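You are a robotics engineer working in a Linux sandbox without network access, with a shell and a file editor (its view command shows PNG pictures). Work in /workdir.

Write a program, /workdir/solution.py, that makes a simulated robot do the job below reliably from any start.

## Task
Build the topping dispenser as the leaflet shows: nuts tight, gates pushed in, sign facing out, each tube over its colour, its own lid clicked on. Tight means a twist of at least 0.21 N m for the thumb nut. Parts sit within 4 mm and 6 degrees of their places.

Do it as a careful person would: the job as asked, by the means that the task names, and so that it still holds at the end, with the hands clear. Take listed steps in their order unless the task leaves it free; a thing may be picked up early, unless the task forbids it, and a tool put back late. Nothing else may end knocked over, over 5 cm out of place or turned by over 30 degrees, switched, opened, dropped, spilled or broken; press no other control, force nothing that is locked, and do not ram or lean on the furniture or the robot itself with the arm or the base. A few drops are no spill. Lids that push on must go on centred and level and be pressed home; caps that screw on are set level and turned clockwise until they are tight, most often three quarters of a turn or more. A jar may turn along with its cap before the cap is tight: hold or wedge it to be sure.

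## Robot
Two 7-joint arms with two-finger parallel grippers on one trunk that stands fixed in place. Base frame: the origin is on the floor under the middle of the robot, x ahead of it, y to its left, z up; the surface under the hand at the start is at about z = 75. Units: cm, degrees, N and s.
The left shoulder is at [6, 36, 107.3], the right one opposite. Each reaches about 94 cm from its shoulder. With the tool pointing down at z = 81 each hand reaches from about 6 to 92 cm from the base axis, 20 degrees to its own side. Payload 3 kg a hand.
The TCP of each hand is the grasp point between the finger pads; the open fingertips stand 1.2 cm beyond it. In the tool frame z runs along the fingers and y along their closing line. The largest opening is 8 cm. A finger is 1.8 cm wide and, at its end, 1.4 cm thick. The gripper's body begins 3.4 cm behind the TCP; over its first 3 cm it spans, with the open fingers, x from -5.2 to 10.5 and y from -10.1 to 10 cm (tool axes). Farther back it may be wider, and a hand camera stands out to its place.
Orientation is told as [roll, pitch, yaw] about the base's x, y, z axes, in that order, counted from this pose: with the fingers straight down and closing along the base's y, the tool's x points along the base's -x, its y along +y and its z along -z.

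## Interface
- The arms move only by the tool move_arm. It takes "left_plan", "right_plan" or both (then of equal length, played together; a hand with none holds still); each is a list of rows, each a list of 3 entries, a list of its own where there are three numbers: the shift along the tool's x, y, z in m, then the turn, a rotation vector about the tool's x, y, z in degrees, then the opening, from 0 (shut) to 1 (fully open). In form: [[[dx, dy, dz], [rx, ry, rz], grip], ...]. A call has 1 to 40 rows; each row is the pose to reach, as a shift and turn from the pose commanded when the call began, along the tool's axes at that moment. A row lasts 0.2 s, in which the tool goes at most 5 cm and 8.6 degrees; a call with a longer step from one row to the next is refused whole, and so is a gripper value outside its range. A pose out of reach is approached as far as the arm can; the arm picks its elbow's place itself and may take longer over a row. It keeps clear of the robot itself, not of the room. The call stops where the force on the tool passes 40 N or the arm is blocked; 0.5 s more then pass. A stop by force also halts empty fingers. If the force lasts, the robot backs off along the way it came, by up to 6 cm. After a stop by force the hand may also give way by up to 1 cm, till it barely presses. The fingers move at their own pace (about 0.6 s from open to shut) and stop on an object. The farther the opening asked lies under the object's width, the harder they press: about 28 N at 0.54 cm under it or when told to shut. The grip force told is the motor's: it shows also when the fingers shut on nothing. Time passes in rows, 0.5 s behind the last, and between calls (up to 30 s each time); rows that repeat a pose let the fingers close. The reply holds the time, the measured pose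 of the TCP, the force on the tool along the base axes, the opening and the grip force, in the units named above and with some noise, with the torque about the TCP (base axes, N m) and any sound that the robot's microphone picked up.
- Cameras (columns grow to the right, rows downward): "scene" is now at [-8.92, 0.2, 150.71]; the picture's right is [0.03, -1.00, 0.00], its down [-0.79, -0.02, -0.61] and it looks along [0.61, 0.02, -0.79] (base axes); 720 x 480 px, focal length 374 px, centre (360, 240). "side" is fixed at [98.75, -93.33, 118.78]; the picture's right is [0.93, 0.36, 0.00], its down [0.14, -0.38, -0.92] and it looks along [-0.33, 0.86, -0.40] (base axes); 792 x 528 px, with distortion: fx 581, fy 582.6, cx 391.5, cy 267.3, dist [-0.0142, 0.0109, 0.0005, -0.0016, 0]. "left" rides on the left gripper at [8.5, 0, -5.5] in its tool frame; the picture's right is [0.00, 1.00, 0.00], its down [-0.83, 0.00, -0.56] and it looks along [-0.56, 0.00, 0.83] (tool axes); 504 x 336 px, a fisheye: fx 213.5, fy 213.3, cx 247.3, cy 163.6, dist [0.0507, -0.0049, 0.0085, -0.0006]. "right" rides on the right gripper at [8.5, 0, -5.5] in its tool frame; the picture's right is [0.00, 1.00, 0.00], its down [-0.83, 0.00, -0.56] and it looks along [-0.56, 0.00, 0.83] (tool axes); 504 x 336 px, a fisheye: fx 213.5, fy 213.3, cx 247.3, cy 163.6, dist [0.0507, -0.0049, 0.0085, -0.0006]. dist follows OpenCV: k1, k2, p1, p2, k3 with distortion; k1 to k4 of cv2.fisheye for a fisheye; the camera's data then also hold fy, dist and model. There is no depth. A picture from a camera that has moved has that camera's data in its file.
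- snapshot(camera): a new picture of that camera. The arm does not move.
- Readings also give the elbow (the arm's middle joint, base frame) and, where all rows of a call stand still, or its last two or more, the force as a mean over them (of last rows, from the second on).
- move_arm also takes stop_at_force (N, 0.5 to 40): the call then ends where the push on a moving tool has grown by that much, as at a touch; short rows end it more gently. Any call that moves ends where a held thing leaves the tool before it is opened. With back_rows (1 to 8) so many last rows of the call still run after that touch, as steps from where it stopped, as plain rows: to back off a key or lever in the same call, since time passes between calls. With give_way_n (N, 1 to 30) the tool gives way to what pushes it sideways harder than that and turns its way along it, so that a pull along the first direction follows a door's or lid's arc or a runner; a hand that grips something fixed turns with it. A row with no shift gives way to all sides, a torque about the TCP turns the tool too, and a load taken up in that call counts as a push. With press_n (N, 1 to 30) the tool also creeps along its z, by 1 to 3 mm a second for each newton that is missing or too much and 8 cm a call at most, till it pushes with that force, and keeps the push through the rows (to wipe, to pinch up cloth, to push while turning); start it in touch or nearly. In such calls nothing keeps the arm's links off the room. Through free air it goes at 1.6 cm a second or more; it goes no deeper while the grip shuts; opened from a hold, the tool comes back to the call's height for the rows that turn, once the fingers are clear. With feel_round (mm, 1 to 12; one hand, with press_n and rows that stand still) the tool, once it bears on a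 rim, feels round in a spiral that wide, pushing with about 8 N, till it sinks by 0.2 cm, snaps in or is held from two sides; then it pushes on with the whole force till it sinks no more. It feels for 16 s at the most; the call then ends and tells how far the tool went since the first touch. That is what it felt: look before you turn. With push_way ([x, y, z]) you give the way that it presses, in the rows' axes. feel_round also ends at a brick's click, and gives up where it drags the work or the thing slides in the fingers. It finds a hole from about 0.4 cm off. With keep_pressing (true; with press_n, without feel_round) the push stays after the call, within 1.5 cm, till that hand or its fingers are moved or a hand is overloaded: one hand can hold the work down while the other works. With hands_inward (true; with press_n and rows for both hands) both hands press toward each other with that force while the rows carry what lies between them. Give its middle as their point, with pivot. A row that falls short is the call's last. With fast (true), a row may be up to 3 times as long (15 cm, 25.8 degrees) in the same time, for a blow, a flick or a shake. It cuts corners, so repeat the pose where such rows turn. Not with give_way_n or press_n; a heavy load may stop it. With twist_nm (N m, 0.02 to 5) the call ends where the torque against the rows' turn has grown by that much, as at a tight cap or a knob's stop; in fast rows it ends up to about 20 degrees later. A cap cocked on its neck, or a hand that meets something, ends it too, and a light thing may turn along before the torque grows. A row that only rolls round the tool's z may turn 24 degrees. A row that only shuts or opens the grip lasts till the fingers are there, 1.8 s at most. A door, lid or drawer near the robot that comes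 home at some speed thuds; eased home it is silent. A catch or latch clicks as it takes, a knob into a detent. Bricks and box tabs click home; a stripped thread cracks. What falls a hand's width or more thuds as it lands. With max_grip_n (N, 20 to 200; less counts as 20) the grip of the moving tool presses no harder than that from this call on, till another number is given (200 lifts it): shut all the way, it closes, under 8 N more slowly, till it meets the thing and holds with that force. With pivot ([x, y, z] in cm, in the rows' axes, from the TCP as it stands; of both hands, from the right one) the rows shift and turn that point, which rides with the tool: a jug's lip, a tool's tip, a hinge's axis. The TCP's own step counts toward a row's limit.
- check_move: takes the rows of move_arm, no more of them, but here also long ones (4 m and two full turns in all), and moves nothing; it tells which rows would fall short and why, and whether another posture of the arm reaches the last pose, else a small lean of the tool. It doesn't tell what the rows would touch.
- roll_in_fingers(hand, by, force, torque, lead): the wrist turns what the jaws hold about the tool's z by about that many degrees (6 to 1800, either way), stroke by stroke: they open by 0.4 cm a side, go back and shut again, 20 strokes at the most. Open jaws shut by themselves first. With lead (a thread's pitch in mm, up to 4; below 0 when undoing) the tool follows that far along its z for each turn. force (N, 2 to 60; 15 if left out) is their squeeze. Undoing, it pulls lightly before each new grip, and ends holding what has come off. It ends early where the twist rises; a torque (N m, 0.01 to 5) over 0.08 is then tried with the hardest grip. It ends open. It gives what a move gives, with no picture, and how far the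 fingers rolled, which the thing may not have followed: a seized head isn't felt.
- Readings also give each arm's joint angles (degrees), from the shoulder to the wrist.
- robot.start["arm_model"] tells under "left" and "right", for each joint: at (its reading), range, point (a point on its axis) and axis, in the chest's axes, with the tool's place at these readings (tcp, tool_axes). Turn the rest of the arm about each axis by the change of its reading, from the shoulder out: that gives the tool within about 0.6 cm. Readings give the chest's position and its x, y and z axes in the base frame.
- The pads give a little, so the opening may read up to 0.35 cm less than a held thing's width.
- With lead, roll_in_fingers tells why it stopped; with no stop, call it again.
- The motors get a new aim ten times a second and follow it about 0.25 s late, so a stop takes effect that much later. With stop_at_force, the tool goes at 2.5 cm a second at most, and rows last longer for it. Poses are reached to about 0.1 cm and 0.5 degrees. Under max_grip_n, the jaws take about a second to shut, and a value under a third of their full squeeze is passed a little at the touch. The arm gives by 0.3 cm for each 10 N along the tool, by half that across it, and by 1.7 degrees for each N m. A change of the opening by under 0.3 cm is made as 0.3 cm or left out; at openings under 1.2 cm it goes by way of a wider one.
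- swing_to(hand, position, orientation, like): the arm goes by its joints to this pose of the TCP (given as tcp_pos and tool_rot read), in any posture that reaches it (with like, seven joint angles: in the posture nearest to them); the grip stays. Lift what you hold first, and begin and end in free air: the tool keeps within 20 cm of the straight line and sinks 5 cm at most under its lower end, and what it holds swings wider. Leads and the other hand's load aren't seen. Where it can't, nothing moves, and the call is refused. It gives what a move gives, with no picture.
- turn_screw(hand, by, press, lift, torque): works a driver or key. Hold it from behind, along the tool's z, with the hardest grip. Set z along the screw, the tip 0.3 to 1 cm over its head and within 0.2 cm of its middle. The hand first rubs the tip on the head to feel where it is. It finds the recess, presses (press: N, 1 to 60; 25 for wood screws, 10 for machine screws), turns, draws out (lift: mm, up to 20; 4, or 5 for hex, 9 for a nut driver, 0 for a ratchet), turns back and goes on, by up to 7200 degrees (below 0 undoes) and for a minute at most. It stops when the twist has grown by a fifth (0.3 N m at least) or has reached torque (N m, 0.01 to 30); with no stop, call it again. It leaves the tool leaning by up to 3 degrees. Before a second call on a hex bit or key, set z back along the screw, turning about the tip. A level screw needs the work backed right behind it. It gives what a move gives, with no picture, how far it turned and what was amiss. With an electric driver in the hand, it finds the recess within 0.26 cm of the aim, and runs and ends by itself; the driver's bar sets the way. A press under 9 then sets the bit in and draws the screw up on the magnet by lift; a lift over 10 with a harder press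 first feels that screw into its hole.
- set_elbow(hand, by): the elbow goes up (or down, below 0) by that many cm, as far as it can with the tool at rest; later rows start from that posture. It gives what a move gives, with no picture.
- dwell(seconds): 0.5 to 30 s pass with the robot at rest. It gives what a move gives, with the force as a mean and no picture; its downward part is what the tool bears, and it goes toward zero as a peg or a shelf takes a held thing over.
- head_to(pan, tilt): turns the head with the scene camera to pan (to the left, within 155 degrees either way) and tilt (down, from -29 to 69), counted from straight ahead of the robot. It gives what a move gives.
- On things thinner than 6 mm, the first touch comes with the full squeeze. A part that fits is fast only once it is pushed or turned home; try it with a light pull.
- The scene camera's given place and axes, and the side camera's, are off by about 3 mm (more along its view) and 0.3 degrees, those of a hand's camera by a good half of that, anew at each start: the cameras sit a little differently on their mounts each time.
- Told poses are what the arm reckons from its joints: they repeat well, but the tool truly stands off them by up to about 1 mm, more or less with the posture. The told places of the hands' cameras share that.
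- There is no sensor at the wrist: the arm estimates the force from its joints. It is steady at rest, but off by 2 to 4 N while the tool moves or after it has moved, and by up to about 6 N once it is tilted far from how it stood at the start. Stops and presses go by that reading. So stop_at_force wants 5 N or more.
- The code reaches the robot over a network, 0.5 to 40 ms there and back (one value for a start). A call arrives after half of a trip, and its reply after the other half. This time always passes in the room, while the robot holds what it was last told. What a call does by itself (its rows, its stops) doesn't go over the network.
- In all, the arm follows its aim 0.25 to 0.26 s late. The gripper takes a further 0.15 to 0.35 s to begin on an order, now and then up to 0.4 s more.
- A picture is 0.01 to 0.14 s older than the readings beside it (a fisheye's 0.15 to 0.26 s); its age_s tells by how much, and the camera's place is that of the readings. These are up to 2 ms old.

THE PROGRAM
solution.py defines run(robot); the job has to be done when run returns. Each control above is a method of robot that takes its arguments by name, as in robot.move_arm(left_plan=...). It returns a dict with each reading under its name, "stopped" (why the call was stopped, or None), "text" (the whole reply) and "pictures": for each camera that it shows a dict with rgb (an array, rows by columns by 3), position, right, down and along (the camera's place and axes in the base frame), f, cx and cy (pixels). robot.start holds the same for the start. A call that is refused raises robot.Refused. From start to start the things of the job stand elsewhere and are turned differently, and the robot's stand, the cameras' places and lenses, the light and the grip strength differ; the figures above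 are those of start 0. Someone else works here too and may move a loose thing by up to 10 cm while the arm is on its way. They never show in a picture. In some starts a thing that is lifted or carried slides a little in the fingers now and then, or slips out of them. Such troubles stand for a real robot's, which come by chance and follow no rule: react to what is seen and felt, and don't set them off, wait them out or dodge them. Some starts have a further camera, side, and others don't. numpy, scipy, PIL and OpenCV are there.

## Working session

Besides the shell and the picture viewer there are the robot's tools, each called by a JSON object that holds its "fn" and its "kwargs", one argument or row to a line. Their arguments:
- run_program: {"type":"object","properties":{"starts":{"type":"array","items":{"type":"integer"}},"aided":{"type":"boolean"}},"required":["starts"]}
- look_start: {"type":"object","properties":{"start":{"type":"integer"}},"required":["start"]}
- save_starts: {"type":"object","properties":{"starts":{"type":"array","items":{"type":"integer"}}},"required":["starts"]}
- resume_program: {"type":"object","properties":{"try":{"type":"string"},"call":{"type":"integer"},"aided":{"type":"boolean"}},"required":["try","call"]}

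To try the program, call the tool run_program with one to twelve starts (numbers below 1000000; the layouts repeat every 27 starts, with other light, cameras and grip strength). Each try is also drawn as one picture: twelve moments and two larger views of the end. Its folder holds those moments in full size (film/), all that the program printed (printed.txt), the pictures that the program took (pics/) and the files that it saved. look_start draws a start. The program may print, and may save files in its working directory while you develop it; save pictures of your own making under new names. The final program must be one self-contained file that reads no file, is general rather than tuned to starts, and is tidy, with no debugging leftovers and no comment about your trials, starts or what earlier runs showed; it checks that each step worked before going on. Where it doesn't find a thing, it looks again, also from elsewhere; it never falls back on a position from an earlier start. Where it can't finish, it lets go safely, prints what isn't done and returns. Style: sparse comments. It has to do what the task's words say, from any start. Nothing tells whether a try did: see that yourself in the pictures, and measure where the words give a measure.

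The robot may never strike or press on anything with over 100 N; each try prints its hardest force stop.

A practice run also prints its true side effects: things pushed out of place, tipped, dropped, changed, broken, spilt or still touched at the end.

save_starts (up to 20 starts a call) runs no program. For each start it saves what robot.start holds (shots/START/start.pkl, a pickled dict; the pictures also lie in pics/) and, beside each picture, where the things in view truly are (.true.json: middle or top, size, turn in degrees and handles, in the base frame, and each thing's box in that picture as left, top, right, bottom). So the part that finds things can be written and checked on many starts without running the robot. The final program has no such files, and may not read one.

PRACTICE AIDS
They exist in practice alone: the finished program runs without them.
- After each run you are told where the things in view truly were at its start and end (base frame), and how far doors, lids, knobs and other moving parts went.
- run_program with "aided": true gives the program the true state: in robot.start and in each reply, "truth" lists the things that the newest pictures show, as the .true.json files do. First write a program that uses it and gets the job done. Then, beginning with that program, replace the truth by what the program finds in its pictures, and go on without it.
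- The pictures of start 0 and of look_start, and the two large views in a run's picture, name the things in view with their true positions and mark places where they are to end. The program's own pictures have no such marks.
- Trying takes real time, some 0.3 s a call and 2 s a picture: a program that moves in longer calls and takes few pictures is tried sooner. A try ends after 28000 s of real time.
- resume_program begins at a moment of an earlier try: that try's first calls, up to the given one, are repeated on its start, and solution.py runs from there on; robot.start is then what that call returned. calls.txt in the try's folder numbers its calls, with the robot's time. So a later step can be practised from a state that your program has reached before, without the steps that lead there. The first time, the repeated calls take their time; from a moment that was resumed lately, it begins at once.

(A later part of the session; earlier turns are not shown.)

```bash
cd /workdir && ls && wc -l src/* && diff -rq src /tmp/src_040; ls runs | tail -15
```

```text
benches
build.py
dev
pics
runs
shots
solution.py
src
start0
view
   310 src/10_geometry.py
   252 src/20_parts.py
   300 src/30_view.py
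   205 src/40_find.py
   141 src/45_bench.py
   410 src/50_arm.py
   444 src/60_plan.py
   495 src/70_handle.py
   285 src/90_run.py
  2842 total
Files src/20_parts.py and /tmp/src_040/20_parts.py differ
Files src/30_view.py and /tmp/src_040/30_view.py differ
Files src/40_find.py and /tmp/src_040/40_find.py differ
Files src/45_bench.py and /tmp/src_040/45_bench.py differ
Files src/70_handle.py and /tmp/src_040/70_handle.py differ
Files src/90_run.py and /tmp/src_040/90_run.py differ
039_start132
039_start133
040_start0
040_start1
040_start11
040_start14
040_start16
040_start17
040_start19
040_start26
040_start3
040_start6
040_start8
040_start9
dry
```

```bash
cd /workdir && cat src/70_handle.py
```

```text
# ---------------------------------------------------------------- handling parts

SURVEY = [(x, pitch, ys) for x, pitch in ((70, 0), (60, 15), (41, 20)) for ys in ((38, -12), (12, -38))]
NUT_TORQUE, NUT_LEAD, NUT_STROKE = 0.3, 1.25, 270
BRACE_FORCE = 29
SLOT_TRIES = ((0, 0, 0.4), (0, 0.12, 0.4), (0, -0.1, 0.4), (0.15, 0, 0.45), (-0.15, 0, 0.45), (0, 0, 0.8))  # x, z, lag
IN_HAND = (0.1, 0.03, 0, 0, 0, 0)
SUNK = (0, 0.03, 0.3, 0, 4, 0)
SLID = (0.3, 0.03, 0.3, 1, 4, 0.5)
HOLDS = ((0, IN_HAND, 6, 0), (0, SUNK, 24, 0.1), (0, SLID, 24, 0.17), (1.2, SLID, 24, 0.22), (2.4, SLID, 24, 0.22))
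IN_PLACE = (0.12, 0.12, 0, 0, 0, 1)
FIXED = (0.001, 0.001, 0, 0, 0, 0)
CLAMPED = (0.08, 0, 0.4, 0, 2, 0)
IN_SLOT = (0.2, 0.2, 0, 0, 0, 1)
ASKEW = (0.3, 0.3, 0.2, 3, 3, 3)


class Worker:
    """Looks at parts, takes them, puts them down and fits them."""

    def __init__(self, robot):
        self.rig, self.blanks = Rig(robot), []
        self.bench = self.planner = self.holder_home = None

    def tour(self, height=107):
        """Takes pictures of the whole table with both hands, from above everything."""
        rig, views = self.rig, {hand: [] for hand in self.rig.hands}
        for hand in rig.hands:
            if self.bench:
                rig.park(hand)
            hand.opening = FULLY_OPEN
        rig.play({hand: between(hand.pose, raised(hand.pose, 108 - hand.pose[2, 3]), 3, 7) for hand in rig.hands})
        for x, pitch, ys in SURVEY:
            goals = {hand: pointing_down((x, y, height), 0, pitch) for hand, y in zip(rig.hands, ys)}
            rig.play({hand: between(hand.pose, goal, 3.5, 7) + [goal] for hand, goal in goals.items()})
            for hand in rig.hands:
                views[hand].append(rig.look(hand))
        return views

    def refit(self, thing, views, sigma=ON_TABLE, least=POSSIBLE, own_axes=False):
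        """Refines a thing's pose and tells whether it was seen where it is expected."""
        kind, parts = thing.kind, [thing]
        if kind is HOLDER:
            kind, parts = self.bench.whole(thing), [thing, *self.bench.riders(thing)]
        look = partial(examine, kind, views=views, others=self.bench.others(*parts), sigma=sigma, own_axes=own_axes)
        seen = max(look(thing.pose, reach=15, starts=100), look(thing.pose, reach=4), key=score_of)
        if sigma is ON_TABLE and apart(thing.pose, seen.pose)[0] > 0.5:
            seen = max(seen, look(seen.pose, reach=15, starts=100), key=score_of)
        log("  refit", thing.kind.name, P(seen.pose), difference(thing.pose, seen.pose), seen.score)  #DEV
        if seen.score < least:
            return False
        self.bench.relocate(thing, seen.pose)
        thing.score = seen.score
        return True

    def look_round(self, hand, point, closely=False):
        """Views of a point from some sides."""
        views, heights = [], (10, 14, 20, 33) if closely else (20, 33)
        self.rig.make_ready(hand)
        for yaw in (0, -70, 70):
            out = unit((point - hand.shoulder) * (1, 1, 0))
            heading = np.degrees(np.arctan2(out[1], out[0])) + yaw
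            for back, pitch, height in itertools.product((0, 6, -8, 12, -16, 20), (0, 20), heights):
                pose = pointing_down((*(point - back * out)[:2], TABLE_Z + height), heading, pitch)
                own = hand.balls(pose, FULLY_OPEN)
                if (hand.slack(pose) > 1 and self.rig.rooms(own, [self.bench.wall, *self.bench.things]).min() > 2
                        and self.rig.route(hand.alone, hand.pose, pose)):
                    self.rig.travel(hand, pose, FULLY_OPEN)
                    views.append(self.rig.look(hand))
                    break
        if not views and apart(hand.pose, hand.rest)[0] > 5:
            self.rig.park(hand)
            return self.look_round(hand, point)
        return views or [self.rig.look(hand)]

    def nearer_hand(self, point):
        return self.rig.hands[int(point[1] < 0)]

    def find_again(self, thing):
        """Looks at a thing's last place, then at likely places round it and all over the table, till it is clearly seen."""
        bench, views, visited = self.bench, [], []
        kind, known = bench.whole(thing), bench.others(thing, *bench.riders(thing), *self.rig.lost)

        def inspect(guess, closely=False):
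            if closely or all(np.linalg.norm(guess.centre - place) > 10 for place in visited):
                visited.append(guess.centre)
                fresh = self.look_round(self.nearer_hand(guess.centre), guess.centre, closely)
                self.check_neighbours(guess.centre, fresh, known)
                views.extend(view.without(known) for view in fresh)
            found = bench.best_near(guess, views, known)  #DEV
            log("  searched", kind.name, guess.centre, [(P(each.pose), round(float(each.score), 2)) for each in (guess, found)]); return found  #DEV
            return bench.best_near(guess, views, known)

        def credit(found):
            return found.score * 0.85 ** sum(np.linalg.norm(found.centre - place) < 2.5 for place in self.blanks)

        seen = [inspect(Thing(kind, thing.pose))]
        for reach, enough in ((28, CLEAR), (150, SURE)):
            if max(map(credit, seen)) < enough:
                if reach > 28:
                    views.extend(view.without(known) for own in self.tour(110).values() for view in own)
                guesses = bench.guesses(kind, views, known, thing.centre, reach)
                for guess in [each for k, each in enumerate(guesses) if not any(map(each.is_near, guesses[:k]))][:5]:
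                    if max(map(credit, seen)) < min(CLEAR, 1.8 * guess.score):
                        seen.append(inspect(guess))
        seen.sort(key=credit, reverse=True)
        if seen[0].score < 0.6 and thing.kind in SMALL:
            seen = [inspect(each, True) for k, each in enumerate(seen[:3])
                    if credit(each) >= 0.8 * credit(seen[0]) and not any(map(each.is_near, seen[:k]))]
        best = max(seen, key=credit)
        if best.score < (SEEN if apart(best.pose, thing.pose)[0] > 0.5 else FAINT):
            raise Trouble(f"the {kind.name} can't be found")
        bench.relocate(thing, best.pose)
        thing.score = best.score

    def check_neighbours(self, place, views, known):
        """Takes the loose parts near a place that are no longer seen there from the known to the lost things."""
        for other in self.bench.loose:
            if other in known and np.linalg.norm(other.centre - place) < 15 and not self.refit(other, views, least=SEEN):
                known.remove(other)
                self.rig.lost.insert(0, other)

    def measure_stand(self, *hands):
        stand = self.bench.the(STAND)
        views = [view for hand in hands for view in self.look_round(hand, stand.centre)]
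        if not self.refit(stand, views, least=SURE):
            self.find_again(stand)
        for bridge in self.bench.every(BRIDGE):
            if bridge.parent:
                self.refit(bridge, views, IN_PLACE)
        return views

    def outmatched(self, thing, view):
        """Whether a picture shows a thing more clearly at another place near by."""
        kind, known = self.bench.whole(thing), self.bench.others(thing, *self.bench.riders(thing))
        return any(guess.score > thing.score + 0.08 and np.linalg.norm(guess.centre - Thing(kind, thing.pose).centre) > 0.7
                   for guess in self.bench.guesses(kind, [view], known, thing.centre, kind.shape.radius + 11))

    def confirm(self, thing, hand):
        """Looks at a thing from where the hand is. Tells whether it is still about where it was."""
        before, score, view = thing.pose, thing.score, self.rig.look(hand)
        for other in self.bench.loose:
            if other is not thing and np.linalg.norm(other.centre - thing.centre) < 13:
                self.refit(other, [view], least=SURE)
        seen = self.refit(thing, [view], least=min(0.6 * score, SEEN))
        seen = seen and sum(map(thing.is_near, self.bench.every(thing.kind))) == 1
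        distance, angle = apart(before, thing.pose)
        if not seen or ((thing.score < 0.8 * score or distance > 0.5) and self.outmatched(thing, view)):
            self.find_again(thing)
            if apart(before, thing.pose)[0] < 0.3:
                thing.score = FAINT  # it is there, but hard to see from that side
            return False
        return distance < 0.8 and (angle < 6 or not thing.kind.period)

    def missed(self, hand, thing, how):
        hand.failures.append(hand.pose)
        self.blanks.append(thing.centre)
        self.rig.lost.append(thing)
        raise Trouble(f"{how} the {thing.kind.name}")

    def reach_down(self, hand, thing, goal, step, force):
        if self.rig.move(hand, goal, step, stop_at_force=force) and apart(hand.pose, goal)[0] > 0.25:
            self.missed(hand, thing, "the fingers met something over")

    def take(self, thing, plan):
        """Takes a thing by the grasp that plan() gives, following it if it has been moved."""
        rig = self.rig
        for _ in range(8):
            grasp = plan()
            if grasp is None:
                rig.lost.append(thing)
                raise Trouble(f"there is no way to take the {thing.kind.name}")
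            hand, tool = grasp.hand, thing.pose @ grasp.take
            log(" take", thing.kind.name, P(thing.pose), hand.name, grasp.grip, "lean %.0f" % lean_of(tool), grasp.cost)  #DEV
            tips = over_table(hand.balls(tool, grasp.grip.width)) + TABLE_Z
            hover = thing.surface()[:, 2].max() + 2.2 - tips
            rig.make_ready(hand)
            above, end = raised(tool, max(hover + 5, TABLE_Z + 12 - tips)), grasp.goal @ inverse(grasp.hold)
            if not (rig.stops(hand, hand.pose, above) and rig.stops(hand, above, raised(end, 6), thing, grasp.hold)):
                log("  no way", bool(rig.stops(hand, hand.pose, above)))  #DEV
                hand.failures.append(tool)
                continue
            rig.travel(hand, above, FULLY_OPEN)
            if self.confirm(thing, hand):
                self.reach_down(hand, thing, raised(thing.pose @ grasp.take, hover), 0.5, 14)
                if self.confirm(thing, hand):
                    break
        else:
            self.missed(hand, thing, "the camera can't make out")
        if thing.kind is HOLDER and self.holder_home is None:
            self.holder_home = thing.pose
        tool = thing.pose @ grasp.take
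        rig.set_jaws(hand, grasp.grip.width + grasp.grip.play)
        self.reach_down(hand, thing, raised(tool, hover - 1.5), 0.5, 14)
        self.reach_down(hand, thing, tool, 0.35, 6)
        rig.settle_at(hand, tool)
        rig.set_jaws(hand, 0, GENTLE if thing.kind in SMALL else FIRM)
        log("  gripped", hand.gap, hand.reading("grasp_force"), hand.reading("contact_force"), difference(tool, hand.pose))  #DEV
        width = grasp.grip.width
        if not (0.3 if grasp.grip.rough else max(width - 0.5, 0.2 * width)) < hand.gap < width + 0.3:
            rig.set_jaws(hand, max(hand.gap + 0.6, grasp.grip.width + grasp.grip.play))
            self.missed(hand, thing, "the fingers didn't shut well on")
        miss = difference(np.eye(4), inverse(hand.pose) @ tool) * (1, 0, 1, 0, 1, 0)
        hand.load, hand.hold = thing, nudged(np.eye(4), miss) @ grasp.hold
        hand.grip = replace(grasp.grip, width=min(width, hand.gap + 0.3))
        rig.move(hand, raised(tool, 2), 0.6)
        return grasp

    def check_hold(self, hand, view):
        """Measures how the load lies in the fingers."""
        options = []
        for sag, sigma, reach, doubt in HOLDS:
            guess = shift(*-sag * hand.pose[2, :3]) @ hand.hold
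            hold, score = fit(hand.load.kind.shape, guess, [view.in_tool_frame()], sigma, (), reach,
                              inverse(guess)[:3, 3], 12 * reach)
            options.append((score - (doubt or min(apart(hand.hold, hold)[0] ** 2 * 4, 0.12)), hold))
        hold = max(options, key=lambda option: option[0])[1]
        log("  hold", difference(hand.hold, options[0][1])[:2], options[0][0], *([] if hold is options[0][1] else [x for s, h in options[1:] for x in ("SLID", difference(hand.hold, h), s)]), "gap", hand.gap)  #DEV
        hand.hold = hold
        self.bench.relocate(hand.load, hand.pose @ hold)

    def release(self, hand):
        hand.load = None
        self.rig.set_jaws(hand, hand.gap + 0.2 + min(hand.grip.play, 1))
        self.rig.move(hand, raised(hand.pose, 4), 0.8)

    def put_down(self, hand, goal):
        rig, thing = self.rig, hand.load
        rig.travel(hand, raised(goal @ inverse(hand.hold), 3))
        self.check_hold(hand, rig.look(hand))
        tool = goal @ inverse(hand.hold)
        if not rig.move(hand, raised(tool, 0.4), 0.4, stop_at_force=6):
            rig.move(hand, raised(tool, -0.1), 0.15, stop_at_force=6)
        if hand.pose[2, 3] > tool[2, 3] + 0.8:
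            raise Trouble(f"something is in the way under the {thing.kind.name}")
        self.release(hand)
        self.bench.relocate(thing, thing.kind.settled(goal))

    def set_aside(self, hand):
        if hand.load:
            self.put_down(hand, self.planner.parking(hand))

    def lower_load(self, hand):
        """Lets the load down on whatever is under it."""
        if hand.load:
            self.rig.move(hand, raised(hand.pose, TABLE_Z - hand.load.surface()[:, 2].min()), 0.3, stop_at_force=6)
            self.release(hand)

    def relay(self, thing, plan):
        grasp = self.take(thing, plan)
        self.put_down(grasp.hand, grasp.goal)

    def clear_away(self, thing, reserved):
        self.make_room(thing, reserved)
        if thing.kind in LARGE and not self.planner.stopover(thing, reserved=reserved):
            place, tenants = self.planner.vacancy(thing, reserved)
            for other in tenants:
                self.clear_away(other, [*reserved, place, *[Thing(ELBOW_ROOM, each.pose) for each in (thing, place)]])
        self.relay(thing, lambda: self.planner.stopover(thing, reserved=reserved))

    def make_room(self, thing, reserved=()):
        reserved = [*reserved, Thing(ELBOW_ROOM, shift(*thing.centre))]
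        for other in self.planner.crowders(thing):
            self.relay(other, lambda: self.planner.stopover(other, reserved=reserved))

    def aim(self, hand, seat):
        """Brings the load to the mouth of its seat, looking at both on the way."""
        rig, parent, views = self.rig, seat.parent, []
        for height in (6, 1.5):
            rig.move(hand, seat.hover(hand, height))
            views.append(rig.look(hand))
            self.check_hold(hand, views[-1])
            if (views[-1].sees(parent.surface(100), self.bench.blockers(parent)).mean() > 0.25
                    and not self.refit(parent, views, FIXED if parent.kind is STAND else IN_PLACE, FAINT)):
                raise Trouble(f"the {parent.kind.name} isn't where it was")
        near, mouth = [seat.pose(seat.depth + short) @ inverse(hand.hold) for short in (0.8, 0.4)]
        if rig.move(hand, near, 0.5, max_grip_n=FIRM, stop_at_force=12) and apart(hand.pose, near)[0] > 0.3:
            raise Trouble(f"the {hand.load.kind.name} has met something before its seat")
        rig.settle_at(hand, mouth, apply(hand.hold, hand.load.kind.leads), seat.way)

    def shortfall(self, hand, seat):
        return (seat.pose() - hand.load.pose)[:3, 3] @ seat.way

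    def slide_in(self, hand, seat):
        """Lowers the load into its seat, feeling round where it catches and pushing where it is tight, and lets go."""
        rig, home, mouth = self.rig, max(seat.stiff + 0.2, seat.depth / 6), max(seat.depth - 0.22, 0.2)
        rig.travel(hand, seat.hover(hand))
        for _ in range(3):
            self.aim(hand, seat)
            rig.move(hand, seat.pose(-0.3) @ inverse(hand.hold), 0.15, stop_at_force=7)
            log("  short", self.shortfall(hand, seat))  #DEV
            if self.shortfall(hand, seat) > mouth:
                before = hand.pose  #DEV
                rig.play({hand: [hand.pose] * 3}, press_n=12, feel_round=3,
                         push_way=(seat.way @ hand.pose[:3, :3]).tolist())
                log("  felt", self.shortfall(hand, seat), difference(np.eye(4), inverse(before) @ hand.pose))  #DEV
            if home < self.shortfall(hand, seat) < mouth:
                rig.move(hand, seat.pose(-1) @ inverse(hand.hold), 0.15, stop_at_force=22)
                log("  pushed", self.shortfall(hand, seat))  #DEV
            short = self.shortfall(hand, seat)
            if short < home:
                return self.release(hand)
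            rig.move(hand, shift(*seat.way * (short - seat.depth - 1.5)) @ hand.pose, 0.4)
        raise Trouble(f"the {hand.load.kind.name} doesn't go home")

    def bear_down(self, hand):
        if hand.reading("contact_force")[2] < BRACE_FORCE / 2:
            self.rig.play({hand: [hand.pose] * 8}, press_n=BRACE_FORCE, keep_pressing=True,
                          push_way=(-hand.pose[2, :3]).tolist())

    @contextlib.contextmanager
    def held_down(self, hand, seat):
        """Has the other hand hold the stand down, as it would tip under a push from the front."""
        rig, helper = self.rig, self.rig.other(hand)
        rig.travel(hand, seat.hover(hand))
        rig.set_jaws(helper, BRACE_GAP)
        tool = next((tool for tool in self.planner.braces(helper, seat, hand.hold, 0.7)
                     if rig.route(helper.alone, helper.pose, raised(tool, 2))), None)
        if tool is None:
            hand.failures.append(seat.pose() @ inverse(hand.hold))
            raise Trouble("the other hand can't hold the stand")
        log("  brace", helper.name, P(inverse(self.bench.the(STAND).pose) @ tool), tool[:3, 2])  #DEV
        rig.travel(helper, raised(tool, 2))
        rig.settle_at(helper, raised(tool, 0.4))
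        self.bear_down(helper)
        log("  braced", difference(tool, helper.pose), helper.reading("contact_force"))  #DEV
        try:
            yield
        finally:
            rig.move(helper, raised(tool, 2.5), 0.4)

    def shove(self, hand, seat, lag):
        """Pushes the load home in short steps that each correct its line, unless it lags at the mouth."""
        commanded, mouth, start = hand.pose, seat.depth - 0.6, self.shortfall(hand, seat)
        for short in np.r_[np.arange(start - 0.5, mouth - 0.5, -0.25), spread(-0.5, min(start, mouth - 0.3), 0.5)[-2::-1]]:
            goal = seat.pose(short) @ inverse(hand.hold)
            commanded = commanded @ inverse(hand.pose) @ goal
            if self.rig.move(hand, goal, 0.13, stop_at_force=25):
                commanded = hand.pose
                break
            log("  shove", short, difference(np.eye(4), inverse(seat.pose(short)) @ hand.load.pose)[:4], hand.reading("contact_force"), self.rig.other(hand).reading("contact_force"))  #DEV
            if hand.reading("contact_force") @ seat.way < -30 or self.shortfall(hand, seat) > max(short + lag, mouth):
                break
        eased = seat.pose(max(self.shortfall(hand, seat) + 0.2, -0.2)) @ inverse(hand.hold)
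        self.rig.move(hand, hand.pose @ inverse(commanded) @ eased, 0.3)

    def push_in(self, hand, seat):
        """Pushes the load into a slot that grips it and lets go. Takes hold again while it is seen to stick out."""
        rig, thing = self.rig, hand.load
        with self.held_down(hand, seat):
            for x, z, lag in SLOT_TRIES:
                slot = replace(seat, offset=seat.offset @ shift(x, 0, z))
                self.aim(hand, slot)
                self.shove(hand, slot, lag)
                if self.shortfall(hand, slot) < seat.depth - 1.5:
                    break
                rig.move(hand, slot.pose(seat.depth + 1.5) @ inverse(hand.hold), 0.2)
                self.bear_down(rig.other(hand))
            else:
                raise Trouble(f"the {thing.kind.name} has missed its slot")
            self.release(hand)
        for _ in range(3):
            views = [rig.look(hand), *self.measure_stand(hand)]
            self.refit(seat.parent, views, IN_PLACE, SURE)
            short = self.sticking_out(thing, seat, views)
            if short < 0.25:
                return
            thing.pose = seat.pose(short)
            tool = thing.pose @ inverse(hand.hold)
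            rig.set_jaws(hand, hand.grip.width + hand.grip.play)
            with self.held_down(hand, seat):
                rig.play({hand: between(hand.pose, raised(tool, 4), 1, 5) + between(raised(tool, 4), tool, 0.5, 5)})
                rig.set_jaws(hand, 0)
                hand.load = thing
                self.shove(hand, seat, lag)
                self.release(hand)

    def sticking_out(self, thing, seat, views):
        seen = max((examine(thing.kind, seat.pose(short), views, self.bench.others(thing), IN_SLOT, reach=9, starts=30)
                    for short in np.linspace(0, seat.depth, 11)), key=score_of)
        log("  sticks out", difference(np.eye(4), inverse(seat.pose()) @ seen.pose), seen.score)  #DEV
        return (seat.pose() - seen.pose)[:3, 3] @ seat.way if seen.score > SEEN else 0

    def come_over(self, point, opening):
        """Brings the handier hand over a point, pointing down, with its last joint in the middle of its range."""
        tool = pointing_down(point)
        hand = max(self.rig.hands, key=lambda each: 10 * min(each.slack(tool), 4) + each.side * point[1]
                   - apart(each.pose, tool)[0] / 3)
        tool = tool @ turn(z=hand.side * (hand.posture(tool)[0][6] + 45))
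        self.rig.make_ready(hand)
        self.rig.travel(hand, raised(tool, 3), opening)
        return hand, tool

    def roll(self, hand, tool, angle):
        """Winds the wrist back and rolls a nut by one stroke, clear of the joint's limits. Tells whether it is tight."""
        rig, tool = self.rig, raised(tool, hand.pose[2, 3] - tool[2, 3])
        start = -hand.side * (hand.posture(hand.pose)[0][6] + 45)
        path = [tool @ turn(z=part) for part in np.linspace(start, -angle / 2, int(abs(start + angle / 2) / 8) + 2)]
        rig.play({hand: path + path[-1:]})
        rig.raise_elbow(hand, 2)
        reply = rig.call("roll_in_fingers", hand=hand.name, by=angle, force=20, lead=np.sign(angle) * NUT_LEAD,
                         torque=NUT_TORQUE if angle > 0 else 3 * NUT_TORQUE)
        log("  rolled", hand.reading("joint angles"))  #DEV
        hand.opening = hand.gap
        return "torque asked for" in (reply["stopped"] or "")

    def screw(self, nut, strokes):
        rig = self.rig
        hand, tool = self.come_over(apply(nut.pose, (0, 0, 2.65)), 4.6)
        rig.settle_at(hand, tool)
        tight = any(self.roll(hand, tool, angle) for angle in strokes)
        rig.move(hand, raised(hand.pose, 9), 1.5)
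        self.measure_stand(hand)
        return tight

    def tighten(self, nut):
        """Screws a nut down. One that stops short of the bridge is undone a little first."""
        for undoing in (0, 2):
            tight = self.screw(nut, [-NUT_STROKE] * undoing + [NUT_STROKE] * 14)
            if tight and self.touch(apply(nut.pose, (0, 0, NUT_HEIGHT)), 6) < 0.3:
                return
        raise Trouble("the thumb nut doesn't get tight on the bridge")

    def touch(self, point, force):
        """Presses down at a point with the shut fingers. Gives how far over it they stop."""
        rig = self.rig
        hand, tool = self.come_over(point + FINGERTIP * UP, 0)
        rig.settle_at(hand, raised(tool, 1.5))
        rig.move(hand, raised(tool, -2.3), 0.1, stop_at_force=force)
        height = hand.pose[2, 3] - tool[2, 3]
        rig.move(hand, raised(tool, 3), 0.5)
        log("  touched", height)  #DEV
        return height

    def click(self, lid):
        for force in (28, 37):
            height = self.touch(apply(lid.pose, (0, 0, 1.4)), force)
            log("  pressed", height, self.rig.heard)  #DEV
            if "snap" in self.rig.heard:
                break
        if height > (0.35 if "snap" in self.rig.heard else 0.15):
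            raise Trouble(f"the {lid.kind.name} doesn't click on")

    def fetch(self, thing, target):
        """Takes a thing by a grasp that also suits the site that target(thing) gives, changing its hold if need be."""
        def direct():
            return self.planner.grasp(self.planner.site(thing), target(thing))

        if not direct():
            self.make_room(thing)
            for _ in range(4):
                if not direct():
                    self.relay(thing, lambda: self.planner.stopover(thing, target(thing)))
        return self.take(thing, direct)

    def install(self, things, seat):
        """Fits the handiest of some like parts and returns it."""
        planner, target = self.planner, partial(self.planner.target, seat=seat)
        grasps = {thing: planner.grasp(planner.site(thing), target(thing)) for thing in things}
        thing = min(things, key=lambda each: grasps[each].cost if grasps[each] else 2000 - planner.site(each).open())
        hand = self.fetch(thing, target).hand
        (self.push_in if seat.gripping else self.slide_in)(hand, seat)
        thing.pose = seat.pose()
        if not self.in_place(thing, hand, seat.stiff):
            self.rig.lost.append(thing)
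            raise Trouble(f"the {thing.kind.name} isn't in its place")
        thing.parent = seat.parent
        return thing

    def in_place(self, thing, hand, proud=0.0):
        """Whether a part is seen where it belongs, from where the hand is or else from round it."""
        for look in (lambda: [self.rig.look(hand)], lambda: self.look_round(hand, thing.centre)):
            seen = examine(thing.kind, raised(thing.pose, proud / 2), look(), self.bench.others(thing), ASKEW,
                           reach=15, starts=100)
            distance, angle = apart(raised(thing.pose, proud / 2), seen.pose)
            log("  seated", difference(thing.pose, seen.pose), seen.score)  #DEV
            if seen.score > POSSIBLE and distance < 0.5 + proud / 2 and angle < (2.5 if thing.kind in LARGE else 8):
                return True
        return False

    def recover(self):
        """Puts down what the hands still hold after a trouble, and looks for what has got lost or moved."""
        rig = self.rig
        for hand in rig.hands:
            if hand.load:
                self.set_aside(hand)
            elif hand.opening < FULLY_OPEN:
                rig.set_jaws(hand, hand.gap + (hand.opening == 0))
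                rig.move(hand, raised(hand.pose, 4), 1)
        self.measure_stand(self.nearer_hand(self.bench.the(STAND).centre))
        while rig.lost:
            self.find_again(rig.lost[-1])
            rig.lost.pop()
```

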